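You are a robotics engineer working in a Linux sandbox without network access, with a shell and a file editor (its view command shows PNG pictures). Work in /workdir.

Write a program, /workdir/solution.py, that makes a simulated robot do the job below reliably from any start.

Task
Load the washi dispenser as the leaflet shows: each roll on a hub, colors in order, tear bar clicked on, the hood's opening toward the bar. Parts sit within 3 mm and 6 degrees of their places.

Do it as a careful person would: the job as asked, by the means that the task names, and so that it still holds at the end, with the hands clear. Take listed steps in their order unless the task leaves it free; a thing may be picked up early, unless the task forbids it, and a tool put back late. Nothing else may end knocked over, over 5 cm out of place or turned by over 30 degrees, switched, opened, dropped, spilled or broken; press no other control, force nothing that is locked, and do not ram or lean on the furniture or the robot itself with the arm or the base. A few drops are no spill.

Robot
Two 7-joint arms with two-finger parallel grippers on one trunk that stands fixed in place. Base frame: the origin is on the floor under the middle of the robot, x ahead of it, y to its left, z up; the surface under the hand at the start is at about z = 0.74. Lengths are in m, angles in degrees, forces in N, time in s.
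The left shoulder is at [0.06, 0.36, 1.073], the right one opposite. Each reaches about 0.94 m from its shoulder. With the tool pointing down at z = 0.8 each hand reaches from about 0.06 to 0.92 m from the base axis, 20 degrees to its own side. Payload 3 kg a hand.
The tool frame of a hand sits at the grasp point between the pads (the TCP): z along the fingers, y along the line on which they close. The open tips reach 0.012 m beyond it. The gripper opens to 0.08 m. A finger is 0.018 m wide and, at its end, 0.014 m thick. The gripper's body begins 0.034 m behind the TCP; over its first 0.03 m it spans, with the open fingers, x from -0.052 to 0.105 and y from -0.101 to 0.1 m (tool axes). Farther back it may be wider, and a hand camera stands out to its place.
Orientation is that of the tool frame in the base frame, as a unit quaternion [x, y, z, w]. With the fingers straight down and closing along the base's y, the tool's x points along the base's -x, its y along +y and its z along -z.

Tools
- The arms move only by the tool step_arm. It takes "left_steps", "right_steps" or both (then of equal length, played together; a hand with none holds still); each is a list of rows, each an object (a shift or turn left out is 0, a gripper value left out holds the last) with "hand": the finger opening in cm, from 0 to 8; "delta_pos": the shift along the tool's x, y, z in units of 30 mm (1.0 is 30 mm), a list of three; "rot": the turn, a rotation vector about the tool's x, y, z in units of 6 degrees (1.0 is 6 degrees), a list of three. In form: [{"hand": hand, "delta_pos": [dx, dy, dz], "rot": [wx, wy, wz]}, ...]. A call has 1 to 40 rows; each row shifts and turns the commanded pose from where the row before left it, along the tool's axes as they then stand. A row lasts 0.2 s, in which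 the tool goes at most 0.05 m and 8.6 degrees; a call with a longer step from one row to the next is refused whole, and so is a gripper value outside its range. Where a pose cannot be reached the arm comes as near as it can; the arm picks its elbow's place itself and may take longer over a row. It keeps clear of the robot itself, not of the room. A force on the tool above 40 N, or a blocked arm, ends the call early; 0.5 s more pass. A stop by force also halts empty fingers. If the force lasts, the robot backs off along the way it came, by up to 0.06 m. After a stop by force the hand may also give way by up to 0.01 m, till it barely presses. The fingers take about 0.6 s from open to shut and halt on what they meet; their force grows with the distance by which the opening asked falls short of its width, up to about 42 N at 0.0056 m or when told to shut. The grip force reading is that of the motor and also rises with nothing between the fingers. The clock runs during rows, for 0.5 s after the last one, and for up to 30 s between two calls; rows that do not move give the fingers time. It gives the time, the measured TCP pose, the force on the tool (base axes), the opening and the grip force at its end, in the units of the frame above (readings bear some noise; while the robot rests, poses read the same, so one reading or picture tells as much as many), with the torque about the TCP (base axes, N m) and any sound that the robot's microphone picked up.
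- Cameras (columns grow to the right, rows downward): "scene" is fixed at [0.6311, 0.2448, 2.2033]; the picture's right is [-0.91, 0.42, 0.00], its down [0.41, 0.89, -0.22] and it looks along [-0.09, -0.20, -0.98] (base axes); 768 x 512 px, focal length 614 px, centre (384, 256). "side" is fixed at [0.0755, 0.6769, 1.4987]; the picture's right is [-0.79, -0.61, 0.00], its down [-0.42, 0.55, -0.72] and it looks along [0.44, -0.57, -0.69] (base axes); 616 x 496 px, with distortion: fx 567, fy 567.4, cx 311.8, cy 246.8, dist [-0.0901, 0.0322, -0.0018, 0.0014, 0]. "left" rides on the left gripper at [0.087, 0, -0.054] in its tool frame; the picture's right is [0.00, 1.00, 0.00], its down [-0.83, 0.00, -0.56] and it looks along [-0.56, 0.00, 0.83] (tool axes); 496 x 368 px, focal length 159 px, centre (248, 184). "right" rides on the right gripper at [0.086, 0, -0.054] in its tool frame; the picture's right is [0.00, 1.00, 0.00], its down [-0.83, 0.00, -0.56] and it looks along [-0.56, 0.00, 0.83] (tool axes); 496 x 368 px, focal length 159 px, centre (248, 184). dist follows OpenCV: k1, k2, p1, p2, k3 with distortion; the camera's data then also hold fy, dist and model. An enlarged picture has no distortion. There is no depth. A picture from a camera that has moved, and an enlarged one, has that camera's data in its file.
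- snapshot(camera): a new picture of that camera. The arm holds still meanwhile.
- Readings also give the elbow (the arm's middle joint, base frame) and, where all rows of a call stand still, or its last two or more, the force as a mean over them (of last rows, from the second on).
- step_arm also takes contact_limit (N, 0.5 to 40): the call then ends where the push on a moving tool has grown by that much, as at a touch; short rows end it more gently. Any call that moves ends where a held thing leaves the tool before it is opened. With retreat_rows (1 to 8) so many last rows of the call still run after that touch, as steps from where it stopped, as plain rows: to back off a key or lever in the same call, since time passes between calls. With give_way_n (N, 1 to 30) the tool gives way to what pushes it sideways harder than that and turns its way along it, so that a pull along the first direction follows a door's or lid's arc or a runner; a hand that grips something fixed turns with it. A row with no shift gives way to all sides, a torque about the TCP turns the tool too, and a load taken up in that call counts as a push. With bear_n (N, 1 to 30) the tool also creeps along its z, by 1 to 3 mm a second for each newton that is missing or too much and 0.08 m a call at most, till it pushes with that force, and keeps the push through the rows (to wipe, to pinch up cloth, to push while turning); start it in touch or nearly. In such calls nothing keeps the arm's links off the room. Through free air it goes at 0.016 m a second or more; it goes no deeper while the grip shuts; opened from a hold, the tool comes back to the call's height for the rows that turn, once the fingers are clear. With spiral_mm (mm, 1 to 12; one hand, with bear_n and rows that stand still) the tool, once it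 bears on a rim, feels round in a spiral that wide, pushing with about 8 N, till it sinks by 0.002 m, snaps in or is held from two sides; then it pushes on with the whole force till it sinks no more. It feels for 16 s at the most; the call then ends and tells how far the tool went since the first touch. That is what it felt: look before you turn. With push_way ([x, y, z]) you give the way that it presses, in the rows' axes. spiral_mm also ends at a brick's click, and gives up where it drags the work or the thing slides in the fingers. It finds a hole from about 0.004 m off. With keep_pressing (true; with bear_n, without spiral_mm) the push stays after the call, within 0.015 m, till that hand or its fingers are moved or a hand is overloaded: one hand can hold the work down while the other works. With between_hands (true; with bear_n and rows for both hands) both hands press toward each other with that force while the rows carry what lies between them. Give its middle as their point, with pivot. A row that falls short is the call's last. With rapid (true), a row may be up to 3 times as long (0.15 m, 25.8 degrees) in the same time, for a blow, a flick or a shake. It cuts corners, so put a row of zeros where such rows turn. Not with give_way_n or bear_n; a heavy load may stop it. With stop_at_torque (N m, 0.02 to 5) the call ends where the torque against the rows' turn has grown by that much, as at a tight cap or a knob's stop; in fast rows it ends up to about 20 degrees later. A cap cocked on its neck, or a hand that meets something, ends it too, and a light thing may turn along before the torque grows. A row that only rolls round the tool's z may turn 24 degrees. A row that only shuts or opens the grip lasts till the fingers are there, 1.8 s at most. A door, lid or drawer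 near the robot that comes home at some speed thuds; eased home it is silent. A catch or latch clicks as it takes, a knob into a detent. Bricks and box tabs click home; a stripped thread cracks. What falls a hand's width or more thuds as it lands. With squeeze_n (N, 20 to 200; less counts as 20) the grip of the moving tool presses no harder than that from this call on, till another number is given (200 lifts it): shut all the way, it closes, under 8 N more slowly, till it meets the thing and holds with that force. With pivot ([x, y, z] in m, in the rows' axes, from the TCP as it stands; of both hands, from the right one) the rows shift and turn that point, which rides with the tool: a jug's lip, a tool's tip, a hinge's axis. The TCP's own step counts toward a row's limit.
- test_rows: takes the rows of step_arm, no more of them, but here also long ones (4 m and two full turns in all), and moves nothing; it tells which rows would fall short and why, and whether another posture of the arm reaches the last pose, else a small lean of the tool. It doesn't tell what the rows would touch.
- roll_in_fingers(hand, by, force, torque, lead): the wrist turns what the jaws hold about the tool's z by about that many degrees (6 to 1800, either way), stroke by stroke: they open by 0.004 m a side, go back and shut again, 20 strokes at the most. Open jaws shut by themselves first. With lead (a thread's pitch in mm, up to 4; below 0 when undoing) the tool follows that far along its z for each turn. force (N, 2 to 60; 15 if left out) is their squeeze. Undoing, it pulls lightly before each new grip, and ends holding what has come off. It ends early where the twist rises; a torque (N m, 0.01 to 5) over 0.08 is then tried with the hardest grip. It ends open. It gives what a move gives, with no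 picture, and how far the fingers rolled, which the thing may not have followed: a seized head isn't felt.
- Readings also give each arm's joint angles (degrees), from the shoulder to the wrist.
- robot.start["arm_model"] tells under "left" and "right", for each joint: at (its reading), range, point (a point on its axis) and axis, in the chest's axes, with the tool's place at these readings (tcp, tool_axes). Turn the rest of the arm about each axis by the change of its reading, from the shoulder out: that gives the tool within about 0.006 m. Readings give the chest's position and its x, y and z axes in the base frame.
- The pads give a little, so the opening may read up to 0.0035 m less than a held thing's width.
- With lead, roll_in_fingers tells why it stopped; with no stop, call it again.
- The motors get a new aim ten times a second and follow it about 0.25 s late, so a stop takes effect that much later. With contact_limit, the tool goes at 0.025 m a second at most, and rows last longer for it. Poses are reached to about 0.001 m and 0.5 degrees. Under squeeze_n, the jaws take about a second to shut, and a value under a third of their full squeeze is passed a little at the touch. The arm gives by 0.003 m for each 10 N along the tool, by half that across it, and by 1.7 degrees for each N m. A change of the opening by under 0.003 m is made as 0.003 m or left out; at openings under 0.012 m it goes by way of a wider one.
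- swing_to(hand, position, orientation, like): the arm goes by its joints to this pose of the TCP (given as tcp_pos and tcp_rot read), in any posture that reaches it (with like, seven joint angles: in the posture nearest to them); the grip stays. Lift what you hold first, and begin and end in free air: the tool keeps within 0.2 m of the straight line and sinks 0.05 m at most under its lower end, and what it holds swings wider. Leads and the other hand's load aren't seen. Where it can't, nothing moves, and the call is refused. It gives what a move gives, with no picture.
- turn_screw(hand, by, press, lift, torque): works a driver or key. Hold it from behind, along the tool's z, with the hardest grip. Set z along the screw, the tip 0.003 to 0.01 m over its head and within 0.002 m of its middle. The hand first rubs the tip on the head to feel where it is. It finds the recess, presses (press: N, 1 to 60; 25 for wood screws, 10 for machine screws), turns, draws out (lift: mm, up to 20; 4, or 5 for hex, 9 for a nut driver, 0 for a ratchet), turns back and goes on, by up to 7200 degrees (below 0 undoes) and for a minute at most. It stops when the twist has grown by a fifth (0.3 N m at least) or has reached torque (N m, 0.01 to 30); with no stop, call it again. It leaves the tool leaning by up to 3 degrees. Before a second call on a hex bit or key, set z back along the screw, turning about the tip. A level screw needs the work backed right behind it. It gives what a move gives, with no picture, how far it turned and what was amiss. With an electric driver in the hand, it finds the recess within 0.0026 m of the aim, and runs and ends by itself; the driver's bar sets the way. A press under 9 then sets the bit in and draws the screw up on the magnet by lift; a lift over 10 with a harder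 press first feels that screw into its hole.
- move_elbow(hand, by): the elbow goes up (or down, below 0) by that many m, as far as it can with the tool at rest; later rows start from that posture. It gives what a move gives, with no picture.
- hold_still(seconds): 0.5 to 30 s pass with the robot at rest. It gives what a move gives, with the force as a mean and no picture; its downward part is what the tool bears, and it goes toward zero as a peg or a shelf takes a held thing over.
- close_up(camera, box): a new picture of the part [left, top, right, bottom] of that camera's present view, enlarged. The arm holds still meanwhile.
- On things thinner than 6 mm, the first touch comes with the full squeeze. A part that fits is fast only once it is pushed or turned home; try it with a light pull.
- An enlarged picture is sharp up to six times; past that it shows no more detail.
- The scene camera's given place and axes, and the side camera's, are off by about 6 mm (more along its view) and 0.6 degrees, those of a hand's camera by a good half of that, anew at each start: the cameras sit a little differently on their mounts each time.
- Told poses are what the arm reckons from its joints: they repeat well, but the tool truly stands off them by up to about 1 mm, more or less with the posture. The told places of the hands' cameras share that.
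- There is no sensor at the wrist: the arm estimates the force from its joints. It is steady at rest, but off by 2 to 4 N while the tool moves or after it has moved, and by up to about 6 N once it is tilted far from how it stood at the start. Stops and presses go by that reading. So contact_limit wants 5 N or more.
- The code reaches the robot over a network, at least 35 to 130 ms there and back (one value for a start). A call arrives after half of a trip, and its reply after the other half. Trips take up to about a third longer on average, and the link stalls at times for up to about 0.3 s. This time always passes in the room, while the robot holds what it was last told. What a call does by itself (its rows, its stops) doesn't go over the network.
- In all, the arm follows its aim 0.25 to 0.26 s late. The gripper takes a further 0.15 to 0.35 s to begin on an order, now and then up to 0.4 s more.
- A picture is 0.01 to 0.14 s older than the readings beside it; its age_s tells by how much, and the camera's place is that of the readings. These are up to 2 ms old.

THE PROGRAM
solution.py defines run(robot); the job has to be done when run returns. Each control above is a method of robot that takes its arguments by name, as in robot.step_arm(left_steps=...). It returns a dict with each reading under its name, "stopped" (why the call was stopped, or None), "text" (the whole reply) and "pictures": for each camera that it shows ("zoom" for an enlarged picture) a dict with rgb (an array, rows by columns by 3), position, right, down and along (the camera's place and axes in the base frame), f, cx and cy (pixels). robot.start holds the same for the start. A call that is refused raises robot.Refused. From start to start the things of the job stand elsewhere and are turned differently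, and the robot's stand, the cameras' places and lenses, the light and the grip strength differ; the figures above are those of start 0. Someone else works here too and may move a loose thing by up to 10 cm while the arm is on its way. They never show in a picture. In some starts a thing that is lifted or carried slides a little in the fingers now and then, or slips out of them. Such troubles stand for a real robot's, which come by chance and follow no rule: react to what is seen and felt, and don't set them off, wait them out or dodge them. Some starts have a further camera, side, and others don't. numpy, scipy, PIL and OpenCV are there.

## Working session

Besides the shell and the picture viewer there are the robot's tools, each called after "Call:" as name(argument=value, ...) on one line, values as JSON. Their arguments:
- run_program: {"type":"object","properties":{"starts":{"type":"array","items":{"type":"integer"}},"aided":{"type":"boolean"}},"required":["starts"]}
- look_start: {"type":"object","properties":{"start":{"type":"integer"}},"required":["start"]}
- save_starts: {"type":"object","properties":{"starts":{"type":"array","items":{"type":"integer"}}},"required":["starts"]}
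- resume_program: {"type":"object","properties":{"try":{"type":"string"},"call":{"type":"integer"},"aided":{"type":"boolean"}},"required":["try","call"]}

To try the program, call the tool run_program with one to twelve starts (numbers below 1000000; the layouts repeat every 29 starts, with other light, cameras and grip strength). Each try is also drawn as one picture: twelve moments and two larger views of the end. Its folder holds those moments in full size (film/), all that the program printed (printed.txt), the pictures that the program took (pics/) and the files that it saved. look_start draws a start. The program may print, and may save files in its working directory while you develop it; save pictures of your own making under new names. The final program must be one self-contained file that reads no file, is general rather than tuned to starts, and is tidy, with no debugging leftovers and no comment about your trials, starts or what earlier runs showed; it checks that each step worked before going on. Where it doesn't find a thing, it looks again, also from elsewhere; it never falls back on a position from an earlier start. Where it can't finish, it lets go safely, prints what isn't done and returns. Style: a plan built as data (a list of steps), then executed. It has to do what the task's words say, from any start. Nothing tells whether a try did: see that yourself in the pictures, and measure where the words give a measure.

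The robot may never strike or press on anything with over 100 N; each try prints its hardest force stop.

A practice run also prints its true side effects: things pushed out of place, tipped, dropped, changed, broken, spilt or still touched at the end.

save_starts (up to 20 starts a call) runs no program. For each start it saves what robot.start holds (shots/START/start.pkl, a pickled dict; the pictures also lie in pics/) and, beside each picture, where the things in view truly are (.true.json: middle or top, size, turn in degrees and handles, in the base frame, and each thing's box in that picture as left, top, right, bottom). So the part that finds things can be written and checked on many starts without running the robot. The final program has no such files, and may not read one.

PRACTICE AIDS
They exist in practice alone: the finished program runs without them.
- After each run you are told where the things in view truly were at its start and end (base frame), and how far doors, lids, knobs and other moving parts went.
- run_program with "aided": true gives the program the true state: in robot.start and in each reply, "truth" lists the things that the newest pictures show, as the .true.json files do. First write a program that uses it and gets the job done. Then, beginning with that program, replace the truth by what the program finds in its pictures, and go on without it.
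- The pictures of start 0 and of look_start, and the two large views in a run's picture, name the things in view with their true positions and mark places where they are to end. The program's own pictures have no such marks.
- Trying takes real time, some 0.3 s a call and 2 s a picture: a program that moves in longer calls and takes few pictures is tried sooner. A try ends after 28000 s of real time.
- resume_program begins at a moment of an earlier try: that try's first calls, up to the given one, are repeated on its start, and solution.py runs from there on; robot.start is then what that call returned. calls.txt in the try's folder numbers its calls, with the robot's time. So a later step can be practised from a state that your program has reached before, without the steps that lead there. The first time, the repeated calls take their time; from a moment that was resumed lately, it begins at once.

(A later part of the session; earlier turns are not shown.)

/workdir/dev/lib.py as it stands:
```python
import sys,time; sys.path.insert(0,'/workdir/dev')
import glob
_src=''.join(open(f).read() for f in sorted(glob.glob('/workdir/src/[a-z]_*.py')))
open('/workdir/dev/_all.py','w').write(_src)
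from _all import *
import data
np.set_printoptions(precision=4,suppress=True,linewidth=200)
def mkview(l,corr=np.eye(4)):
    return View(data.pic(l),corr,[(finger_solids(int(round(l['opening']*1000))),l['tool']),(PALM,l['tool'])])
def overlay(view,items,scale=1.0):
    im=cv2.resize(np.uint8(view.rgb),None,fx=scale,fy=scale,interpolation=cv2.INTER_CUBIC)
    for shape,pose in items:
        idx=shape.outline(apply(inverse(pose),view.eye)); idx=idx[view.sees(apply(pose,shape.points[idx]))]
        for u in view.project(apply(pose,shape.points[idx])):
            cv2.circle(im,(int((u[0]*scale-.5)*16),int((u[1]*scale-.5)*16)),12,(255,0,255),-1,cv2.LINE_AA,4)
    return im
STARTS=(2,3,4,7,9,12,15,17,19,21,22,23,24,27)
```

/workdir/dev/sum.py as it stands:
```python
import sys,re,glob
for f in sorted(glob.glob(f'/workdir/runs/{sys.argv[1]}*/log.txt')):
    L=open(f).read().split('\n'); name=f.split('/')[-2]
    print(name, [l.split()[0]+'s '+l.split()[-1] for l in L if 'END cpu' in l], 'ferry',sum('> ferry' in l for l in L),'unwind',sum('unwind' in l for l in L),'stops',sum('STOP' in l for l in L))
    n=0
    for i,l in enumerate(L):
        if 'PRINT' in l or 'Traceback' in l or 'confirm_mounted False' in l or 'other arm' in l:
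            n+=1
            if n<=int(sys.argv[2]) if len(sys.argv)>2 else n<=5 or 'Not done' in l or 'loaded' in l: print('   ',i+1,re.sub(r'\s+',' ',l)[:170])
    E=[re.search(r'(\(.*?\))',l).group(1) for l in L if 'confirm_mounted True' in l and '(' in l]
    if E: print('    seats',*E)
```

```bash
cd /workdir; cat src/g_finding.py
```

```text
# ---------------------------------------------------------------- finding things

SURE = 1.3      # times the least share of a kind
# Where the hands look from: ahead of and beside the board's middle, height, yaw and pitch.
STATIONS = [(0.0, 0.2, 0.29, 0, 8), (-0.05, 0.3, 0.26, -60, 0), (-0.03, 0.18, 0.24, 45, 0)]


def find_board(bench):
    """Finds the board from where the hands are, else from higher up."""
    guesses = shift(0.55, 0, BOARD_Z) @ turns('z', *np.arange(-105, -74, 1.5))
    for x in (None, 0.45, 0.62):
        if x is not None:
            for arm in bench.arms:
                arm.move(raised(arm.pose, 0.05), tool_at([x, arm.sign * 0.22, TABLE_Z + 0.38]))
        fit = best_fit(BOARD, [bench.look(arm, None) for arm in bench.arms], guesses, 0.28,
                       stiffness((50, 50, 5), (0.5, 0.5, 10)), tries=2)
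        if fit.share > 0.15:
            bench.board = on_board(fit.pose)
            return
    raise Trouble('the board is not in sight')


def read_leaflet(bench):
    """Finds the leaflet behind the board and takes the order of the colours from its view from above."""
    arm = bench.arms[0]
    standing = [bench.board @ shift(0, 0.21, z * MM) @ turn('z', yaw) @ turn('x', 60)
                for yaw in range(-16, 17, 2) for z in (-10, -5, 0)]
    for aside, back in ((0.03, 0.02), (0.1, 0.06), (-0.04, 0.06)):
        bench.travel(arm, tool_at(bench.board[:3, 3] + [-back, aside, 0.25], 0, -12), 0.08)
        view = bench.look(arm, apply(bench.board, box(both(270), (110, 310), (-9, 200)) * MM))
        fit = best_fit(LEAFLET, [view], standing, 0.12, stiffness((50, 50, 6), (2, 2, 10)), tries=6)
        if fit.share > 0.22:
            view = bench.look(arm, apply(fit.pose, box((5, 195), (0, 95), [0]) * MM))
            for roll, printed in zip(bench.rolls, printed_hues(view, fit.pose)):
                roll.hue = printed
            bench.leaflet = fit.pose
            return
    raise Trouble('the leaflet is not in sight')


def printed_hues(view, leaflet):
    """The hues of the rolls in the leaflet's view from above, from the first bay to the last."""
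    def colour(us, vs):
        return view.colours(apply(leaflet, box(us, vs, [0]) * MM)).mean(axis=0)

    paper, plate = colour((8, 10, 12), range(25, 65, 4)), colour(range(40, 160, 4), (27, 29))
    readings = [np.array([colour(u + offset + np.linspace(-4, 4, 5), np.linspace(40, 63, 15))
                          for u in 50.5 + 24.73 * np.arange(BAY_COUNT)]) for offset in range(-10, 11)]
    stripes = max(readings, key=lambda colours: np.linalg.norm(unit(colours) - unit(plate), axis=1).sum())
    return [hue(stripe[None] / paper) for stripe in stripes]


def calibrate_camera(bench, arm):
    """Learns how a hand camera sits on its mount by looking at the base from several sides."""
    line = bench.base.middle() - arm.shoulder
    sightings, rough = [], bench.base.pose
    for yaw in np.degrees(np.arctan2(line[1], line[0])) + arm.sign * np.array([75, 0, -75, -150]):
        bench.go_and_see(arm, bench.base.middle() + 0.02 * UP, yaw)
        view = bench.look(arm, apply(rough, box(both(85), both(55), (0, 45)) * MM), bench.base)
        fit = best_fit(BASE, [view], [raised(rough, z * MM) for z in range(-8, 9, 4)], 0.022, stiffness(20, 3), tries=3)
        if fit.share > BASES.least_share:
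            sightings.append((view.pose, fit.pose))
    if len(sightings) < 3:
        raise Trouble(f'the {arm.side} camera did not find the base again')
    arm.correction, pose = calibrate(sightings)
    arm.calibrated = True
    bench.place_base(pose)


def recognise_roll(views, pose):
    """Tells a bare roll from one with a hub in it: (shape, fit)."""
    upward = pose if pose[2, 2] > 0 else pose @ turn('x', 180)
    poses = [upward, upward @ turn('x', 180)] if tilt(upward) > 60 else [upward]
    looks = [(shape, refine(shape, views, pose, stiffness(1, 3), 1.5 * MM))
             for shape in (ROLL, ROLL_WITH_HUB_UP, ROLL_ON_HUB) for pose in poses]
    return max(looks, key=lambda look: look[1].share)


def recognise_bar(views, pose):
    """Tells on which of its faces the tear bar lies; its holes show unless that is a side."""
    fits = [strongest(search(BAR, views, pose @ bar_rolled(a + flip), 2, (6, 2, 1)) for flip in (0, 180))
            for a in (0, 90)]
    level, on_side = sorted(fits, key=lambda fit: -abs(fit.pose[2, 2]))
    return level if holes_show(views, level.pose) > 0.25 else on_side


def seeds(bench, kind, overview, count):
    """Where something like this kind of part shows among what isn't known yet: (strength, place) each."""
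    arm, view = overview
    length, width, height = kind.patch
    chart = Chart(view, [bench.board[0, 3], bench.board[1, 3] + arm.sign * 0.22, TABLE_Z + height * MM], 0.28, 2 * MM)
    rays = chart.points.reshape(-1, 3) - view.eye
    ground = view.eye + rays * (BOARD_Z - view.eye[2]) / rays[:, 2:]
    unexplained = cv2.erode(np.uint8(bench.focus(view).sees(ground)).reshape(chart.shown.shape), np.ones((5, 5)))
    local, sheet = (apply(inverse(pose), chart.points) for pose in (bench.board, bench.leaflet))
    allowed = (np.abs(local[..., 1]) < 0.26) & (arm.sign * local[..., 0] < 0.02) & chart.shown
    allowed &= (sheet[..., 2] > 0) | (np.abs(sheet[..., 0]) > 0.21)
    return spots(chart, kind.likeness(chart.rgb / table_colour(chart)) * unexplained, allowed, length, width, count)


def along_ray(eye, place, poses):
    """The poses, each moved over its own level to where the eye sees it in line with the place."""
    poses = np.array(poses)
    poses[:, :3, 3] = eye + np.outer((poses[:, 2, 3] - eye[2]) / (place[2] - eye[2]), place - eye)
    return poses


def sighting_at(bench, kind, place):
    """Takes a close look at a place from the stations: the best match for this kind as (shape, fit, view)."""
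    around = place + box(*[both(0.8 * kind.shape.radius + 0.018)] * 2, both(0.03))
    arms = bench.arms if kind in (BARS, HOODS) else [bench.arms[int(place[1] < bench.board[1, 3])]]
    views = [bench.look(arm, around) for arm in arms]
    guesses = shift(*place[:2]) @ np.array(kind.guesses)
    if kind is BASES:
        loaded = base_shape(*(i for i, roll in enumerate(bench.rolls) if roll.mounted))
        return BASE, best_fit(loaded, views, guesses, 0.035, stiffness(20, 3), tries=6), views[0]
    fit = best_fit(kind.shape, views, guesses, 0.022, tries=6)
    if kind.after_a_fall and fit.share < SURE * kind.least_share:
        guesses = along_ray(views[0].eye, place, kind.after_a_fall)
        fit = strongest([fit, best_fit(kind.shape, views, guesses, 0.022, tries=8)])
    fit = strongest([fit, search(kind.shape, views, fit.pose, 6, kind.doubt)])
    return *(recognise_roll(views, fit.pose) if kind is ROLLS else (kind.shape, fit)), views[0]


def scan(bench, parts, overviews, former):
    """Tries likely places until these parts of one kind are found; doubtful matches count only at the end."""
    kind, missing, doubtful = parts[0].kind, list(parts), []
    places = [(np.inf, place) for place in former]
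    places += [seed for overview in overviews for seed in seeds(bench, kind, overview, len(parts) + 3)]

    def free(place):
        return all(solids.distance(apply(inverse(pose), place)) > 4 * MM
                   for solids, pose in bench.obstacles(bench.base) if solids is not BOARD.bulk)

    def accept(shape, fit, view):
        if missing and fit.share > kind.least_share and free(apply(fit.pose, shape.middle)):
            part = missing.pop(0)
            part.shape, part.pose = shape, fit.pose
            if kind is ROLLS:
                part.seen_hue = roll_hue(view, fit.pose)

    for strength, place in sorted(places, key=lambda seed: -seed[0]):
        if missing and strength > 0.03 and free(place):
            sighting = sighting_at(bench, kind, place)
            if sighting[1].share > SURE * kind.least_share:
                accept(*sighting)
            else:
                doubtful.append(sighting)
    for sighting in sorted(doubtful, key=lambda sighting: -sighting[1].share):
        accept(*sighting)


def roll_hue(view, pose):
    points = np.vstack([ring(20, z) for z in both(8.05)] + [ring(23.05, z) for z in (-4, 0, 4)])
    points = apply(pose, points * MM)
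    return hue(view.colours(points[view.behind([(ROLL.solids, pose)]).sees(points)]))


def sort_rolls(bench, rolls):
    """Hands what was seen of the loose rolls to the bays whose colours they match."""
    seen = [(roll.pose, roll.shape, roll.seen_hue) for roll in rolls if roll.pose is not None]
    misfits = wrap(np.subtract.outer([roll.hue for roll in rolls], [sighting[2] for sighting in seen])) ** 2
    for roll in rolls:
        roll.pose = None
    for i, j in zip(*linear_sum_assignment(misfits)):
        rolls[i].pose, rolls[i].shape, rolls[i].seen_hue = seen[j]
        if len(seen) == len(rolls):
            rolls[i].hue = rolls[i].seen_hue
        if in_place(bench, rolls[i], rolls[i].pose, 7, 20):
            rolls[i].pose, rolls[i].shape = bench.base.pose @ rolls[i].seat, ROLL_ON_HUB


def overlook(bench):
    """Takes both hands to the next pair of stations; gives each camera's view of its half of the board."""
    ahead, aside, height, yaw, pitch = STATIONS[bench.surveys % len(STATIONS)]
    x, y = bench.board[:2, 3]
    for arm in sorted(bench.arms, key=lambda arm: arm.sign * (arm.pose[1, 3] - y)):
        station = tool_at([x + ahead, y + arm.sign * aside, TABLE_Z + height], arm.sign * yaw, pitch)
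        bench.travel(arm, station, None if arm.load else 0.08, alone=False)
    halves = [box(x + np.array(both(0.24)), y + arm.sign * np.array([-0.06, 0.5]), [BOARD_Z]) for arm in bench.arms]
    overviews = [(arm, bench.look(arm, half, *bench.parts)) for arm, half in zip(bench.arms, halves)]
    if all(arm.calibrated for arm in bench.arms):
        bench.board = on_board(best_fit(BOARD, [view for _, view in overviews], bench.board @ turns('z', -1, 0, 1),
                                        0.02, stiffness((20, 20, 2), (0.3, 0.3, 3))).pose)
    return overviews


def survey(bench, kinds=(BASES, ROLLS, HOODS, BARS, HUBS)):
    """Finds afresh every part of these kinds that is not in a hand, from as many stations as it takes."""
    sought = [part for part in bench.parts if part.kind in kinds and part not in bench.loads()]
    loose = {kind: [part for part in sought if part.kind is kind and not part.mounted] for kind in kinds}
    former = {kind: [part.middle() for part in loose[kind] if part.pose is not None] for kind in kinds}

    def missing(kind):
        parts = [part for part in loose[kind] if part.pose is None]
        if kind is HUBS:
            wanted = sum(roll.shape is ROLL for roll in bench.rolls)
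            return parts[:max(wanted - sum(hub.pose is not None for hub in bench.hubs), 0)]
        return parts

    for attempt in range(len(STATIONS)):
        overviews = overlook(bench)
        for part in sought if attempt == 0 else []:
            part.pose = None
        for kind in kinds:
            if missing(kind):
                scan(bench, missing(kind), overviews, former[kind])
            if bench.base.pose is None:
                break
            bench.place_base(bench.base.pose)
            if kind is ROLLS:
                sort_rolls(bench, loose[ROLLS])
        if not any(missing(kind) for kind in kinds):
            break
        bench.surveys += 1
    require(bench.base)
    bench.up_to_date = HUBS in kinds


def require(*parts):
    for part in parts:
        if part.pose is None:
            raise Trouble(f'the {part.name} is not in sight')


def inspect(bench, arm, part, earlier=(), millimetres=6):
    """Measures a part from where the hand is, together with earlier views of it."""
    view = bench.look(arm, part.shape.surroundings(part.pose, (millimetres + 3) * MM), part)
    fit = search(part.shape, [*earlier, view], part.pose, millimetres, part.kind.doubt)
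    if refine(part.shape, [view], fit.pose, stiffness(0.3, 0.3), MM).share < 0.8 * part.kind.least_share:
        raise Trouble(f'the {part.name} is not where it was')
    part.pose = fit.pose
    return view


def look_from_both_sides(bench, part, yaw):
    """Views of a part along this yaw and against it, by the nearer hand."""
    arm, views = min(bench.arms, key=lambda arm: np.linalg.norm(arm.shoulder - part.middle())), []
    for way in sorted([yaw, yaw + 180], key=lambda way: abs(wrap(way - heading(arm.pose @ FINGERS_DOWN)))):
        bench.go_and_see(arm, part.middle(), way)
        views.append(bench.look(arm, part.shape.surroundings(part.pose, 0.015), part))
    return views


def examine(bench, part):
    """Tells how the tear bar or the hood lies; gives the views that show it."""
    views = look_from_both_sides(bench, part, heading(part.pose) + 90)
    fit = search(part.shape, views, part.pose, 8, part.kind.doubt)
    if part.kind is BARS:
        fit = recognise_bar(views, fit.pose)
    if fit.share < part.kind.least_share:
        raise Trouble(f'the {part.name} is not where it was')
    part.pose = fit.pose
    if part.kind is HOODS:
        open_side, closed_side = (np.nanmean([hem_shows(view, fit.pose, side) for view in views]) for side in both(1))
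        if open_side > closed_side:
            part.pose = fit.pose @ turn('z', 180)
    return views


def track(bench, part, views):
    """Measures the base, or a roll, that lies flat and about where it was."""
    views, belief = [bench.focus(view, part) for view in views], stiffness((3, 3, 1), (0.3, 0.3, 1))
    fit = strongest([refine(part.shape, views, part.pose, belief),
                     best_fit(part.shape, views, part.pose @ turns('z', -2, 0, 2), 0.014, belief, tries=3)])
    if fit.share < 0.7 * part.kind.least_share:
        raise Trouble(f'the {part.name} is not where it was')
    part.pose = fit.pose
    if part is bench.base:
        bench.place_base(fit.pose)


def in_place(bench, part, pose, millimetres, degrees):
    """Tells whether this pose of a part is that near to its place on the base."""
    place = bench.base.pose @ part.seat
    distance = np.linalg.norm(apply(pose, part.kind.shape.middle) - apply(place, part.kind.shape.middle))
    turned = 90 - abs(90 - angle(pose[:3, 2], place[:3, 2])) if part.shape.turned else apart(pose, place)[1]
    return distance < millimetres * MM and turned < degrees


def confirm_mounted(bench, part, views):
    """Tells from these views whether a part sits in its place, and notes it."""
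    track(bench, bench.base, views)
    place, views = bench.base.pose @ part.seat, [bench.focus(view, part) for view in views]
    fit = strongest([refine(part.shape, views, place, stiffness(2, 2)), search(part.shape, views, place, 4, (3, 3, 3))])
    part.mounted = fit.share > 0.65 * part.kind.least_share and in_place(bench, part, fit.pose, 2.8, 5.5)
    bench.place_base(bench.base.pose)
    return part.mounted
```

```bash
cd /workdir; cat src/h_handling.py src/i_job.py
```

```text
# ---------------------------------------------------------------- handling

EASY = 9.0                  # the cost up to which a part is taken as it lies
WAITING = shift(z=-0.06)    # where a hand stands before it takes a part over


def holds(arm, kind):
    return kind.widths[0] < arm.width < kind.widths[1]


def take(bench, choice, sequel, grasps, earlier=()):
    """Picks a part up, after measuring it from close by."""
    part, arm, kind = choice.part, choice.arm, choice.part.kind
    for _ in range(4):
        tool = part.pose @ choice.spin @ choice.grasp
        bench.travel(arm, hover(tool), kind.opening, then=[tool])
        inspect(bench, arm, part, earlier)
        choice = bench.choose([part], [arm], grasps, sequel, near=arm.pose)
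        if choice is None:
            return False
        tool = part.pose @ choice.spin @ choice.grasp
        distance, turned = apart(hover(tool), arm.pose)
        if distance < 0.012 and turned < 10:
            break
    else:
        raise Trouble(f'the {part.name} looks different each time')
    arm.settle(hover(tool, 0.025))
    if arm.feel(tool) > 2.5 * MM:
        raise Trouble(f'the fingers met something on the way to the {part.name}')
    arm.settle(tool, 0.6 * MM)
    arm.grip(0, kind.squeeze)
    if not holds(arm, kind):
        raise Trouble(f'the fingers missed the {part.name}')
    arm.load, arm.grasp, part.mounted = part, choice.grasp, False
    if part.shape is ROLL_WITH_HUB_UP:
        part.shape = ROLL_ON_HUB
    arm.move(hover(arm.pose))
    return True


def measure_load(bench, arm, view=None):
    """Finds how the part now sits between the pads, where it may have slid or turned."""
    part = arm.load
    if not holds(arm, part.kind):
        raise Trouble(f'the {part.name} has left the fingers')
    view = bench.focus(view or bench.look(arm, part.shape.surroundings(part.pose, 0.01)), part)
    held = inverse(arm.grasp)
    rough = search(part.shape, [view], part.pose, 6, (3, 12, 1), arm.pose).pose
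    slid = moved(held, change_between(held, inverse(arm.pose) @ rough) * [1, 0, 1, 0, 1, 0])
    belief = stiffness((1.5, 0.3, 1.5), (1.5, 3, 0.5), arm.pose)
    fit = strongest(refine(part.shape, [view], arm.pose @ start, belief) for start in (held, slid))
    if fit.share < 0.7 * part.kind.least_share:
        raise Trouble(f'the {part.name} does not sit in the fingers as it should')
    part.pose, arm.grasp = fit.pose, inverse(fit.pose) @ arm.pose


def let_go(arm, opening):
    """Opens the fingers and draws them up and away."""
    arm.load = arm.grasp = None
    arm.grip(opening)
    arm.move(hover(arm.pose))


def resting_places(bench, part, rests):
    """Poses in which a part could be set down on the board, and their costs."""
    points, spot_costs = bench.free_spots(part)
    stale = [sum(np.linalg.norm(point[:2] - place[:2]) < 0.04 for place in part.set_downs) for point in points]
    corners, poses, costs = part.kind.shape.solids.corners, [], []
    for rest, rest_cost in rests:
        height = BOARD_Z - apply(rest, corners)[:, 2].min()
        for point, cost in zip(points, spot_costs + np.multiply(stale, 3)):
            poses.append(shift(*point[:2], height) @ turns('z', *range(0, 360, 15)) @ rest)
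            costs.append(np.full(len(poses[-1]), cost + rest_cost))
    poses, costs = np.concatenate(poses), np.concatenate(costs)
    bounds = part.kind.shape.bulk.corners
    inside = bench.margin_on_board(apply(poses, bounds)).min(axis=-1) > 0.006
    return poses[inside], costs[inside]


def resting_place(bench, arm, part, grasp, places):
    """The best of these places for a part held so: (cost, pose)."""
    poses, costs = places
    tools, obstacles = poses @ grasp, bench.obstacles(part)

    def crowding(i):
        gap = gap_to(obstacles, part.shape.bulk, poses[i]) / MM
        return bench.crowding(tools[i], part.kind.opening, obstacles) + 3 * ramp(gap, 25, 6) if gap > 6 else np.inf

    cost, i = lightest(costs + bench.effort(arm, tools, part.kind.opening), crowding)
    return cost, None if i is None else poses[i]


def set_down(bench, arm):
    """Lays what a hand holds on a free spot of the board."""
    part = arm.load
    as_it_hangs = (FINGERS_DOWN @ inverse(arm.grasp)) * [1, 1, 1, 0] + np.diag([0, 0, 0, 1])
    places = resting_places(bench, part, [*part.kind.rests, (as_it_hangs, 12)])
    _, place = resting_place(bench, arm, part, arm.grasp, places)
    if place is None:
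        raise Trouble(f'there is no place for the {part.name}')
    bench.travel(arm, hover(place @ arm.grasp), then=[place @ arm.grasp])
    measure_load(bench, arm)
    arm.settle(hover(place @ arm.grasp, 0.02))
    if arm.feel(raised(place @ arm.grasp, -0.3 * MM)) > 5 * MM:
        raise Trouble(f'the {part.name} met something on its way down')
    if part.shape is ROLL_ON_HUB and tilt(part.pose) < 45:
        part.shape = ROLL_WITH_HUB_UP
    part.set_downs += (part.middle(),)
    let_go(arm, part.kind.opening)
    if part.shape.turned:
        settled = min(part.kind.guesses, key=lambda pose: angle(pose[:3, 2], part.pose[:3, 2]))
        part.pose[:3, :3] = settled[:3, :3]
    inspect(bench, arm, part, millimetres=10)


def ferry(bench, parts, earlier=()):
    """Moves one of these parts to where it lies well and both hands can get at it."""
    grasps, places = parts[0].kind.grasps, resting_places(bench, parts[0], parts[0].kind.rests)

    def sequel(arm, grasp):
        return resting_place(bench, arm, parts[0], grasp, places)[0]

    choice = bench.choose(parts, bench.arms, grasps, sequel)
    if choice is None or not take(bench, choice, sequel, grasps, earlier):
        raise Trouble(f'no hand can get at the {parts[0].name}')
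    set_down(bench, choice.arm)


def meeting_place(bench, giver, grasp, opening):
    """Where a part is best passed on to the other hand, so that the two hands form a V over the board."""
    part, taker = giver.load, bench.other(giver)
    backs = -giver.grasp[:3, 2], -grasp[:3, 2]
    up, left = unit(backs[0] + backs[1]), giver.sign * unit(backs[0] - backs[1])
    meeting = shift(*part.shape.middle)
    meeting[:3, :3] = np.column_stack([np.cross(left, up), left, up])
    points, spot_costs = bench.free_spots(part)
    options = box(range(len(points)), (0.12, 0.16), either_way(0, 15, 30))
    poses = np.array([shift(*points[int(i)] + height * UP) @ turn('z', yaw) for i, height, yaw in options])
    poses = poses @ inverse(meeting)
    costs = spot_costs[options[:, 0].astype(int)] / 2 + options[:, 1] / 0.04 + (options[:, 2] / 30) ** 2
    obstacles, holds_at = bench.obstacles(part), ((giver, giver.grasp), (taker, grasp), (taker, grasp @ WAITING))
    _, i = lightest(costs + sum(arm.strain(poses @ hold) + bench.ill_luck(poses @ hold) for arm, hold in holds_at),
                    lambda i: sum(bench.crowding(poses[i] @ hold, opening, obstacles) for _, hold in holds_at))
    if i is None:
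        raise Trouble('the hands have no place to meet')
    return poses[i]


def hand_over(bench, giver, grasp):
    """Passes a part to the other hand, which takes it with this grasp; gives that hand."""
    part, taker, opening = giver.load, bench.other(giver), giver.load.kind.opening + 0.005
    bench.travel(giver, meeting_place(bench, giver, grasp, opening) @ giver.grasp)
    measure_load(bench, giver)
    if gap_to(giver.hand(), PALM, part.pose @ grasp) < 3 * MM:
        raise Trouble(f'the {part.name} has turned too far in the fingers')
    bench.travel(taker, part.pose @ grasp @ WAITING, opening, then=[part.pose @ grasp], alone=False)
    view = bench.look(taker, part.shape.surroundings(part.pose, 0.01), part)
    fit = search(part.shape, [view], part.pose, 5, (2, 2, 2))
    if fit.share < 0.7 * part.kind.least_share:
        raise Trouble(f'the other hand does not see the {part.name}')
    gap = gap_to(giver.hand()[:1], finger_solids(round(opening / MM)), part.pose @ grasp)
    for clearance in 3 * MM, 4.5 * MM:
        hold = raised(grasp, min(gap - clearance, 0))
        taker.settle(fit.pose @ hold @ shift(z=-0.04))
        if taker.feel(fit.pose @ hold) < 3 * MM:
            break
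    else:
        raise Trouble('the hands met too early')
    taker.settle(fit.pose @ hold, 0.6 * MM)
    taker.grip(0, part.kind.squeeze)
    if not holds(taker, part.kind):
        raise Trouble(f'the other hand missed the {part.name}')
    taker.load, taker.grasp, giver.load, giver.grasp = part, hold, None, None
    giver.grip(opening)
    giver.move(giver.pose @ shift(z=-0.08))
    return taker


def line_up(bench, arm, fixture, seat, height):
    """Brings the load to this height over its seat in the fixture, seeing both in one picture."""
    part = arm.load
    for _ in range(3):
        points = np.vstack([part.shape.surroundings(pose, 0.012) for pose in (part.pose, fixture.pose @ seat)])
        view = bench.look(arm, points)
        measure_load(bench, arm, view)
        track(bench, fixture, [view])
        seated = fixture.pose @ seat @ arm.grasp
        if bench.crowding(seated, arm.width, bench.obstacles(part, fixture, *bench.rolls)) == np.inf:
            raise Trouble(f'the {part.name} has turned too far in the fingers')
        near = apart(arm.pose, raised(seated, height))[0] < 3 * MM
        arm.settle(raised(seated, height))
        if near:
            break


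def lower(bench, arm, fixture, seat, height, stages, tolerance):
    """Lowers the load into its seat through these shifts (mm), and lines it up again whenever it is stopped."""
    bench.travel(arm, raised(fixture.pose @ seat @ arm.grasp, height + 0.02), then=[fixture.pose @ seat @ arm.grasp])
    for _ in range(3):
        line_up(bench, arm, fixture, seat, height)
        goal, above, axes = fixture.pose @ seat @ arm.grasp, arm.pose, turn('z', heading(fixture.pose))
        if all(arm.feel(shift(*apply(axes, stage) * MM) @ goal) < tolerance for stage in stages):
            return goal
        arm.move(above)
    raise Trouble(f'the {arm.load.name} does not go into its place')


# ---------------------------------------------------------------- the job

def worth_taking(choice):
    """An awkward grasp is used only when moving the part has not made it easier."""
    return choice is not None and (choice.cost < EASY or len(choice.part.set_downs) > 0)


def seat_cost(bench, arm, part, seats, grasp):
    """The best of these seats on the base for a part held so: (cost, index)."""
    tools = bench.base.pose @ np.array(seats) @ grasp
    return bench.easiest(arm, tools, part.kind.widths[1], bench.obstacles(part, bench.base, *bench.rolls))


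def hub_seats(grasp):
    """Poses of a hub in its roll's frame: on the board, or as deep as the fingertips allow."""
    tips = apply(grasp, finger_solids(34).corners)[:, 2].min()
    return shift(z=max(6.8 * MM, 9.6 * MM - tips)) @ ANY_SPIN


def insert_hub(bench, roll):
    """Lays the roll flat within reach and lowers a hub into it."""
    hubs = [hub for hub in bench.hubs if hub.pose is not None]
    require(roll, *(hubs or bench.hubs))
    grasps = [grasp for grasp in HUBS.grasps if angle(grasp[:3, 2], -UP) < 60]

    def seating(arm, grasp):
        return bench.easiest(arm, roll.pose @ hub_seats(grasp) @ grasp, HUBS.opening, bench.obstacles(roll, arm.load))

    def sequel(arm, grasp):
        return seating(arm, grasp)[0]

    if tilt(roll.pose) > 5 or (not roll.set_downs and max(sequel(arm, grasp_at(9.25)) for arm in bench.arms) > 4):
        return ferry(bench, [roll])
    choice = bench.choose(hubs, bench.arms, grasps, sequel)
    if not worth_taking(choice):
        return ferry(bench, hubs)
    if not take(bench, choice, sequel, grasps):
        return
    arm, hub = choice.arm, choice.part
    seat = hub_seats(arm.grasp)[seating(arm, arm.grasp)[1]]
    lower(bench, arm, roll, seat, 0.02, [(0, 0, 0)], 3 * MM)
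    hub.pose, roll.shape = None, ROLL_WITH_HUB_UP
    let_go(arm, HUBS.opening)
    view = inspect(bench, arm, roll)
    roll.shape, _ = recognise_roll([view], roll.pose)
    if roll.shape is ROLL:
        raise Trouble(f'the hub is not in {roll.name}')


def hang_roll(bench, roll):
    """Takes a roll with its hub, stands it on edge in the other hand and lowers it into its bay."""
    require(roll)
    if in_place(bench, roll, roll.pose, 7, 20):
        if confirm_mounted(bench, roll, look_from_both_sides(bench, roll, heading(bench.base.pose))):
            return
    grasps = [ROLL_FROM_ABOVE, ROLL_ON_EDGE]

    def sequel(arm, grasp):
        return seat_cost(bench, bench.other(arm) if grasp is ROLL_FROM_ABOVE else arm, roll, [roll.seat], ROLL_ON_EDGE)[0]

    choice = bench.choose([roll], bench.arms, grasps, sequel)
    if not worth_taking(choice):
        return ferry(bench, [roll])
    if not take(bench, choice, sequel, grasps):
        return
    arm = choice.arm
    if arm.grasp is ROLL_FROM_ABOVE:
        arm = hand_over(bench, arm, ROLL_ON_EDGE)
    lower(bench, arm, bench.base, roll.seat, 0.036, [(-1.1, 0, 19), (0.3, 0, 17), (0.3, 0, 0.3)], 1.5 * MM)
    let_go(arm, 0.052)
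    confirm_mounted(bench, roll, [bench.look(arm, roll.shape.surroundings(roll.pose, 0.02))])


def turn_bar_over(bench, bar, views):
    """Gives a bar that lies on its side or back a quarter turn by passing it to the other hand."""
    def sequel(arm, grasp):
        return abs(abs(grasp[0, 3]) - 0.03) / 0.015

    choice = bench.choose([bar], bench.arms, BAR_BY_ITS_FACES, sequel)
    if choice is None or not take(bench, choice, sequel, BAR_BY_ITS_FACES, views):
        raise Trouble('no hand can get at the tear bar')
    held = choice.arm.grasp
    face = bar_rolled(90 if held[2, 2] > 0.5 else 0)
    taker = hand_over(bench, choice.arm, face @ grasp_above(3, 0, held[0, 3] / MM - 60 * np.sign(held[0, 3])))
    set_down(bench, taker)


def click_bar(bench, bar):
    """Sets the tear bar on its two pegs and presses it home."""
    require(bar)
    views = examine(bench, bar)
    if tilt(bar.pose) > 45:
        return turn_bar_over(bench, bar, views)
    seats = bar.seat @ BARS.spins

    def sequel(arm, grasp):
        return seat_cost(bench, arm, bar, seats, grasp)[0]

    choice = bench.choose([bar], bench.arms, [BAR_FROM_ABOVE], sequel)
    if not worth_taking(choice):
        return ferry(bench, [bar], views)
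    if not take(bench, choice, sequel, [BAR_FROM_ABOVE], views):
        return
    arm = choice.arm
    seat = seats[seat_cost(bench, arm, bar, seats, arm.grasp)[1]]
    arm.sounds.clear()
    goal = lower(bench, arm, bench.base, seat, 0.012, [(0, 0, 0)], 5 * MM)
    for force in 32, 38:
        arm.feel(raised(goal, -0.015), force, step=0.001)
        arm.move(goal)
        if any(word in sound for sound in arm.sounds for word in ('snap', 'click')):
            break
    else:
        raise Trouble('the tear bar does not click')
    bar.mounted = True
    let_go(arm, 0.0155)


def put_hood_on(bench, hood):
    """Lowers the hood over the rolls, its opening toward the tear bar."""
    require(hood)
    views = examine(bench, hood)
    if in_place(bench, hood, hood.pose, 7, 20) and confirm_mounted(bench, hood, views):
        return

    def sequel(arm, grasp):
        return seat_cost(bench, arm, hood, [hood.seat], grasp)[0]

    choice = bench.choose([hood], bench.arms, HOODS.grasps, sequel)
    if not worth_taking(choice):
        return ferry(bench, [hood], views)
    if not take(bench, choice, sequel, HOODS.grasps, views):
        return
    lower(bench, choice.arm, bench.base, hood.seat, 0.06, [(0, 0, 12), (0, 0, -0.5)], 2.5 * MM)
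    let_go(choice.arm, HOODS.opening)
    confirm_mounted(bench, hood, look_from_both_sides(bench, hood, heading(hood.pose) + 90))


def empty_hands(bench):
    """Sets down what an interrupted step left in a hand."""
    for arm in bench.arms:
        if arm.load:
            set_down(bench, arm)


def withdraw(bench):
    """After a mishap: notes it, frees empty fingers and draws the hands back."""
    bench.up_to_date = False
    for arm in sorted(bench.arms, key=lambda arm: arm.load is not None):
        if arm.load and not holds(arm, arm.load.kind):
            arm.load = arm.grasp = None
        if arm.pose[2, 3] < TABLE_Z + 0.22:
            bench.mishaps.append(arm.pose)
            if not arm.load:
                arm.grip(min(arm.width + 0.006, 0.08))
            high = arm.pose[2, 3] > TABLE_Z + 0.11
            arm.send(arm.rows([arm.pose @ shift(z=-0.06) if high else hover(arm.pose, 0.07)], 0.02, 6.0))


def calibrate_cameras(bench):
    survey(bench, [BASES])
    for arm in bench.arms:
        if not arm.calibrated:
            calibrate_camera(bench, arm)


def clear_hands(bench):
    for arm in bench.arms:
        bench.park(arm)


Step = collections.namedtuple('Step', 'name action subjects done tries', defaults=[4])


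def make_plan(bench):
    """The steps of the job, and those that end the work whether or not the job is done."""
    def mounting(name, action, part):
        return Step(name, action, [part], lambda: part.mounted, 8)

    emptying = Step('empty the hands', empty_hands, [], lambda: not bench.loads())
    job = [Step('find the board', find_board, [], lambda: bench.board is not None, 2),
           Step('read the leaflet', read_leaflet, [], lambda: bench.leaflet is not None, 2),
           Step('calibrate the hand cameras', calibrate_cameras, [], lambda: all(a.calibrated for a in bench.arms)),
           emptying,
           Step('find the parts', survey, [], lambda: bench.up_to_date)]
    for roll in bench.rolls:
        job += [Step(f'put a hub into {roll.name}', insert_hub, [roll], lambda roll=roll: roll.shape is not ROLL, 12),
                mounting(f'hang {roll.name} in its bay', hang_roll, roll)]
    job += [mounting('click the tear bar on', click_bar, bench.bar),
            mounting('put the hood on', put_hood_on, bench.hood)]
    return job, [emptying, Step('take the hands away', clear_hands, [], lambda: all(a.parked() for a in bench.arms))]


def execute(bench, plan, refused):
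    """Always works on the first step that is not done, until one has used up its tries."""
    tries = collections.Counter()
    while (step := next((step for step in plan if not step.done()), None)) and tries[step.name] < step.tries:
        try:
            step.action(bench, *step.subjects)
        except (Trouble, refused) as trouble:
            print(f'{step.name}: {trouble}')
            with contextlib.suppress(refused):
                withdraw(bench)
        tries[step.name] = 0 if step.done() else tries[step.name] + 1


def run(robot):
    bench = Bench(robot)
    job, ending = make_plan(bench)
    execute(bench, job, robot.Refused)
    execute(bench, ending, robot.Refused)
    undone = [step.name for step in job + ending[1:] if not step.done()]
    print('Not done: ' + '; '.join(undone) if undone else 'The dispenser is loaded.')
```

```bash
cd /workdir; cat dev/dbg.py dev/build.sh dev/views.py dev/plan.py; python dev/sum.py 019 12
```

```text
# ================================================================ development harness
import pickle, sys, time, traceback
_LOG, _VIEWS, _S = open('log.txt', 'w'), [], dict(depth=0, truth=[], t=0.0, calls=0)
_NAMES = {id(v): k for k, v in list(globals().items()) if isinstance(v, (Shape,))}
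_SOL = {id(v.solids): k for k, v in list(globals().items()) if isinstance(v, Shape)}
def log(*a):
    print(f"{_S['t']:5.0f} c{_S['calls']:<3} v{len(_VIEWS):<3}", ' ' * _S['depth'], *a, file=_LOG, flush=True)
def _f(x, n=1): return '(' + ','.join(f'{v:.{n}f}' for v in np.ravel(x)) + ')'
def vs_truth(part):
    if part.pose is None: return f'{part.name}: none'
    key = {ROLLS: 'roll', HUBS: 'hub', BARS: 'bar', HOODS: 'hood', BASES: 'base'}[part.kind]
    m = apply(part.pose, part.kind.shape.middle)
    s = f'{part.name} {_NAMES[id(part.shape)]} {_f(m, 3)} t{tilt(part.pose):.0f}' + ('' if part.shape.turned else f' y{heading(part.pose):.1f}')
    T = [t for t in _S['truth'] if key in t['name']]
    if T:
        t = min(T, key=lambda t: np.linalg.norm(t['centre'] - m))
        s += f" err{_f((m - t['centre']) * 1000)} T{t['tilt']:.0f}" + ('' if part.shape.turned else f" Y{t['yaw']}")
    return s
def seat_error(part):
    key = {ROLLS: 'roll', BARS: 'bar', HOODS: 'hood'}[part.kind]
    B = [t for t in _S['truth'] if 'base' in t['name']]; T = [t for t in _S['truth'] if key in t['name']]
    if not (B and T): return part.name
    base = shift(*B[0]['centre'][:2], BOARD_Z) @ turn('z', B[0]['yaw']); m = apply(base @ part.seat, part.kind.shape.middle)
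    t = min(T, key=lambda t: np.linalg.norm(t['centre'] - m))
    return f"{t['name']} {_f((t['centre'] - m) @ base[:3, :3] * 1000)} T{t['tilt']:.0f}" + (f" dY{wrap(t['yaw'] - B[0]['yaw']):.0f}" if key != 'roll' else '')
class _Robot:
    def __init__(s, r): s._r = r; s.start = r.start; s.Refused = r.Refused
    def __getattr__(s, n):
        def call(**k):
            rep = getattr(s._r, n)(**k); _S['calls'] += 1
            _S['t'] = rep.get('time_s', _S['t'])
            if n == 'close_up': _S['truth'] = rep.get('truth', []); _S['pic'] = rep['pictures']['zoom']
            if n == 'test_rows' and 'every row is in reach' not in rep['text']: log('test_rows:', rep['text'][:160].replace('\n', ' '))
            if rep.get('stopped'): log('STOP', rep['stopped'][:150])
            for line in rep.get('text', '').split('\n'):
                if 'heard' in line: log('SOUND', line[:100])
            return rep
        return call
_look = Bench.look
def _look2(bench, self, points, *subjects):
    v = _look(bench, self, points, *subjects); p = _S['pic']
    v.rec = dict(side=self.side, tool=self.pose, width=self.width, corr=self.correction, truth=_S['truth'], fits={},
                 who=[f.name for f in traceback.extract_stack()[-7:-1] if f.name not in ('w', 'look', '<listcomp>', '<lambda>', 'execute')][-2:],
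                 blockers=[(_SOL[id(s)], q) for s, q in v.blockers if id(s) in _SOL], load=self.load and (_NAMES[id(self.load.shape)], self.load.pose),
                 jpg=cv2.imencode('.jpg', p['rgb'][..., :3], [1, 97])[1], cam={k: p[k] for k in p if k != 'rgb'})
    _VIEWS.append(v.rec); return v
Bench.look = _look2
_print = print
def print(*a, **k):
    if 'file' not in k:
        _S['n'] = _S.get('n', 0) + 1; log('PRINT', *a)
        a = [str(x)[:130] for x in a]
        if _S['n'] > 4 and not a[0].startswith(('Not done', 'The disp', 'Trace', 'FINAL')): return
    _print(*a, **k)
_refine = refine
def refine(shape, views, pose, belief, reach=2 * MM):
    f = _refine(shape, views, pose, belief, reach)
    for v in views:
        if hasattr(v, 'rec'):
            old = v.rec['fits'].get(_NAMES.get(id(shape), 'BASE'))
            if old is None or f.evidence > old[2]: v.rec['fits'][_NAMES.get(id(shape), 'BASE')] = tuple(f)
    return f
def _shares(n=1): return ' '.join(f'{k}:{f[1]:.2f}' for r in _VIEWS[-n:] for k, f in r['fits'].items())
def _wrap(name, after=None, owner=None):
    fn = getattr(owner, name) if owner else globals()[name]
    def w(*a, **k):
        if after is None: log('>', name, *[x.name for x in a if isinstance(x, Part)], *[x.side for x in a if isinstance(x, Arm)])
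        _S['depth'] += 1; t = time.process_time()
        try: r = fn(*a, **k)
        except Trouble as e:
            log('!', name, e, _shares()); raise
        finally: _S['depth'] -= 1
        if after: log(name, after(r, *a), *([f'[{time.process_time() - t:.0f}s]'] if time.process_time() - t > 3 else []))
        return r
    setattr(owner, name, w) if owner else globals().__setitem__(name, w)
for _n in 'insert_hub hang_roll click_bar put_hood_on ferry hand_over set_down withdraw turn_bar_over empty_hands'.split(): _wrap(_n)
def _tool(p): return f"{_f(p[:3, 3], 3)} yaw{heading(p @ FINGERS_DOWN):.0f} lean{angle(p[:3, 2], -UP):.0f}"
_wrap('survey', lambda r, b, *a: ''.join('\n        ' + vs_truth(p) + (f' h{p.seen_hue:.0f}' if p.kind is ROLLS else '') for p in b.parts if p.pose is not None))
_wrap('read_leaflet', lambda r, b: f'{_shares(2)} {_f([x.hue for x in b.rolls], 0)}')
_wrap('calibrate_camera', lambda r, b, a: f'{a.side} {_shares(4)} {_f(change_between(np.eye(4), a.correction) * 1000)} {vs_truth(b.base)}')
_wrap('inspect', lambda r, b, a, p, *x: f'{_shares()} {vs_truth(p)}')
_wrap('examine', lambda r, b, p: f'{_shares(1)} {vs_truth(p)} ' + (_f([hem_shows(v, p.pose, s) for s in (-1, 1) for v in r], 2) if p.kind is HOODS else f'holes {holes_show(r, p.pose):.2f}'))
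_wrap('measure_load', lambda r, b, a, *x: f'{_shares()} w{a.width * 1000:.1f} held{_f(inverse(a.grasp)[:3, 3] * 1000)} ax{_f(np.degrees(a.grasp[2, :3]), 0)} {vs_truth(a.load)}')
_wrap('track', lambda r, b, f, v: f'{_shares(1)} {vs_truth(f)}')
_wrap('confirm_mounted', lambda r, b, p, v: f'{r} {_shares()} {seat_error(p)}')
_wrap('roll_hue', lambda r, *a: f'{r:.0f}') if 0 else None
_wrap('unwind', lambda r, a: f'{a.side} {_f(a.joints, 0)}', Arm)
_wrap('travel', lambda r, b, a, *x: f'{a.side[0]} {_tool(a.pose)} J{_f(a.joints, 0)}', Bench)
_wrap('choose', lambda r, *a: 'none' if r is None else f'{r.part.name} {r.arm.side} cost {r.cost:.1f} {_tool(r.part.pose @ r.spin @ r.grasp)}', Bench)
_wrap('feel', lambda r, a, *x: f'short {r * 1000:.1f}', Arm)
_STATES = []
_choose = Bench.choose
def _choose2(b, *a, **k):
    _STATES.append(dict(board=b.board, leaflet=b.leaflet, t=_S['t'], parts=[(p.pose, _NAMES[id(p.shape)], p.mounted) for p in b.parts])); return _choose(b, *a, **k)
Bench.choose = _choose2
_run = run
def run(robot):
    try: _run(_Robot(robot))
    except Exception: log(traceback.format_exc()); _print(traceback.format_exc()[-600:])
    finally:
        log('END cpu', round(time.process_time())); pickle.dump(_VIEWS, open('views.pkl', 'wb')); pickle.dump(_STATES, open('bench.pkl', 'wb'))
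#!/bin/sh
cd /workdir
if [ "$1" = final ]; then cat src/[a-z]_*.py > solution.py; else cat src/[a-z]_*.py dev/dbg.py > solution.py; fi
python -c "import ast;ast.parse(open('solution.py').read())" && wc -l solution.py
import sys; sys.path.insert(0,'/workdir/dev')
from lib import *
import lib,pickle,glob
def folder(run): 
    return sorted(glob.glob(f'/workdir/runs/{run}' if '_' in str(run) else f'/workdir/runs/*_start{run}'))[-1]
def load(run): return pickle.load(open(folder(run)+'/views.pkl','rb'))
def mk(r,skip=()):
    v=View(dict(r['cam'],rgb=cv2.imdecode(r['jpg'],1)),r['corr'],[(finger_solids(round(r['width']*1000)),r['tool']),(PALM,r['tool'])]+[(getattr(lib,n).solids,p) for n,p in r['blockers'] if n not in skip]); return v
def show(items,out='/tmp/s.png',cols=3,w=496,over=True):
    ims=[];lab=[]
    for tag,r in items:
        v=mk(r); F=r['fits']
        rolls=[k for k in F if k.startswith('ROLL')]
        keep=[k for k in F if k not in rolls or k==max(rolls,key=lambda k:F[k][1])]
        ims.append(overlay(v,[(getattr(lib,k),F[k][0]) for k in keep] if over else [],w/496)); lab.append(f"{tag} {r['who'][-1]} "+' '.join(f'{k}:{F[k][1]:.2f}' for k in keep))
    data.sheet(ims,out,min(cols,len(ims)),w,lab)
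if __name__=='__main__':
    V=load(sys.argv[1]); idx=[]
    for a in sys.argv[2:]:
        if a[0]=='-': continue
        idx+=list(range(int(a.split('-')[0]),int(a.split('-')[-1])+1))
    show([(i,V[i-1]) for i in idx],cols=2 if len(idx)<=4 else 3 if len(idx)<=9 else 4,w=744 if len(idx)<=4 else 496 if len(idx)<=9 else 400,over='-n' not in sys.argv)
import sys; sys.path.insert(0,'/workdir/dev')
from lib import *
import pickle,glob
class R:
    Refused=RuntimeError
    def __init__(s): s.start=pickle.load(open('/workdir/shots/0/start.pkl','rb'))
def fake(board,yaw=-90):
    b=Bench(R()); b.board=shift(*board,BOARD_Z)@turn('z',yaw); b.leaflet=b.board@shift(0,0.21,-0.005)@turn('x',60)
    for a in b.arms: a.pose=a.rest
    return b
def restore(run,i=-1):
    st=pickle.load(open(sorted(glob.glob(f'/workdir/runs/{run}' if '_' in str(run) else f'/workdir/runs/*_start{run}'))[-1]+'/bench.pkl','rb'))[i]
    b=fake((0,0)); b.board,b.leaflet=st['board'],st['leaflet']
    import lib
    for p,(pose,shape,mounted) in zip(b.parts,st['parts']): p.pose,p.shape,p.mounted=pose,getattr(lib,shape),mounted
    return b
019_start1 ['1114s 269'] ferry 5 unwind 16 stops 18
    179  427 c316 v70 PRINT hang roll 3 in its bay: the roll 3 does not go into its place
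    216  552 c398 v120 PRINT put a hub into roll 3: the fingers missed the roll 3
    347  858 c630 v164 confirm_mounted False BASE:0.63 ROLL_ON_HUB:0.52 wide washi roll (-1.6,0.4,-0.5) T90
    359  876 c639 v166 PRINT click the tear bar on: the left arm does not unwind
    378  910 c661 v181 PRINT click the tear bar on: the left arm does not unwind
    441  1054 c764 v209 PRINT put the hood on: the hood does not go into its place
    450  1060 c769 v210 PRINT empty the hands: the left arm did not get where it was sent (stopped in row 2 (left hand): the force on the tool passed its limit at 40 N (the readi
    459  1067 c774 v211 PRINT empty the hands: the left arm did not get where it was sent (stopped in row 2 (left hand): the force on the tool passed its limit at 45 N (the readi
    468  1077 c779 v212 PRINT empty the hands: the left arm did not get where it was sent (stopped in row 2 (left hand): the force on the tool passed its limit at 48 N (the readi
    477  1083 c784 v213 PRINT empty the hands: the left arm did not get where it was sent (stopped in row 2 (left hand): the force on the tool passed its limit at 54 N (the readi
    486  1093 c789 v214 PRINT empty the hands: the left arm did not get where it was sent (stopped in row 2 (left hand): the force on the tool passed its limit at 45 N (the readi
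    495  1100 c794 v215 PRINT empty the hands: the left arm did not get where it was sent (stopped in row 2 (left hand): the force on the tool passed its limit at 46 N (the readi
    seats (1.2,-0.7,-0.5) (1.7,0.1,-0.5) (1.3,-0.1,-0.5) (0.9,-0.3,-0.5) (-1.6,0.4,-0.5)
019_start10 ['831s 131'] ferry 3 unwind 7 stops 2
    231  582 c417 v82 PRINT put a hub into roll 5: the fingers missed the hub
    323  831 c580 v121 PRINT The dispenser is loaded.
    seats (1.2,-1.1,-0.5) (0.9,-0.1,-0.5) (0.7,0.0,-0.5) (0.6,0.1,-0.5) (1.2,1.3,-0.5) (-0.1,-1.1,0.8)
019_start12 ['959s 142'] ferry 5 unwind 9 stops 3
    263  694 c479 v97 PRINT put a hub into roll 5: the right arm did not get where it was sent (stopped in row 2 (right hand): the held thing left the tool; the commanded pose is
    271  700 c482 v97 PRINT empty the hands: the hub has left the fingers
    368  959 c651 v129 PRINT The dispenser is loaded.
    seats (1.5,-0.6,-0.5) (1.2,0.6,-0.5) (1.7,-0.3,-0.5) (0.3,-0.0,-0.5) (0.6,0.2,-0.5) (0.5,-1.2,0.8)
019_start17 ['1053s 205'] ferry 4 unwind 11 stops 6
    177  430 c339 v98 PRINT put a hub into roll 4: the fingers met something on the way to the roll 4
    348  858 c661 v168 PRINT put the hood on: the hood is not where it was
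    367  885 c680 v175 PRINT put the hood on: the hood is not where it was
    394  946 c719 v190 PRINT put the hood on: the base is not where it was
    403  954 c724 v191 PRINT empty the hands: the left arm did not get where it was sent (stopped in row 2 (left hand): the force on the tool passed its limit at 45 N (the readin
    412  958 c727 v191 PRINT empty the hands: the hood has left the fingers
    448  1053 c784 v211 PRINT The dispenser is loaded.
    seats (1.5,0.7,-0.5) (1.7,1.1,-0.5) (0.9,1.2,-0.5) (1.3,0.6,-0.5) (1.5,1.0,-0.5) (-0.6,-1.2,0.8)
019_start25 ['827s 114'] ferry 3 unwind 10 stops 1
    231  586 c418 v81 PRINT put a hub into roll 5: the left arm does not unwind
    324  827 c571 v112 PRINT The dispenser is loaded.
    seats (1.1,-0.2,-0.5) (0.5,-1.2,-0.5) (1.0,-0.2,-0.5) (0.5,0.8,-0.5) (-0.1,-0.2,-0.5) (-0.0,-0.2,0.8)
019_start5 ['1170s 411'] ferry 16 unwind 13 stops 4
    199  469 c350 v75 PRINT put a hub into roll 4: the right arm does not unwind
    262  614 c458 v102 PRINT hang roll 4 in its bay: the right arm did not get where it was sent (stopped in row 1 (right hand): the force on the tool passed its limit at 41 N (t
    272  626 c469 v104 PRINT empty the hands: the roll 4 is not where it was
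    295  670 c503 v128 PRINT put a hub into roll 4: the roll 4 is not where it was
    318  709 c535 v150 PRINT put a hub into roll 4: the roll 4 is not where it was
    341  752 c569 v174 PRINT put a hub into roll 4: the roll 4 is not where it was
    364  792 c600 v195 PRINT put a hub into roll 4: the roll 4 is not where it was
    388  832 c633 v217 PRINT put a hub into roll 4: the roll 4 is not where it was
    411  871 c662 v236 PRINT put a hub into roll 4: the roll 4 is not where it was
    436  922 c702 v258 PRINT put a hub into roll 4: the fingers missed the roll 4
    459  964 c734 v280 PRINT put a hub into roll 4: the roll 4 is not where it was
    482  1005 c764 v300 PRINT put a hub into roll 4: the roll 4 is not where it was
    seats (1.4,0.4,-0.5) (1.6,-0.0,-0.5) (-31.0,-0.0,-0.5)
019_start6 ['1283s 416'] ferry 7 unwind 12 stops 3
    45  145 c128 v84 PRINT put a hub into roll 1: the hub is not where it was
    185  517 c426 v185 PRINT put a hub into roll 4: the roll 4 is not where it was
    213  610 c510 v247 PRINT put a hub into roll 4: the fingers met something on the way to the roll 4
    239  690 c586 v305 PRINT put a hub into roll 4: the roll 4 is not where it was
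    265  778 c664 v365 PRINT put a hub into roll 4: the roll 4 is not where it was
    297  876 c752 v429 PRINT put a hub into roll 4: the fingers met something on the way to the roll 4
    424  1161 c971 v471 PRINT click the tear bar on: the left arm does not unwind
    478  1283 c1055 v490 PRINT The dispenser is loaded.
    seats (1.3,-0.9,-0.5) (0.5,0.1,-0.5) (1.3,-1.3,-0.5) (1.7,0.4,-0.5) (1.5,-0.8,-0.5) (-0.4,0.0,0.8)
019_start8 ['738s 108'] ferry 2 unwind 14 stops 2
    193  469 c343 v72 PRINT put a hub into roll 5: the left arm does not unwind
    302  738 c522 v106 PRINT The dispenser is loaded.
    seats (1.6,-0.0,-0.5) (0.4,-0.5,-0.5) (1.2,-1.3,-0.5) (1.4,0.0,-0.5) (1.4,0.4,-0.5) (-0.6,0.0,0.8)
```

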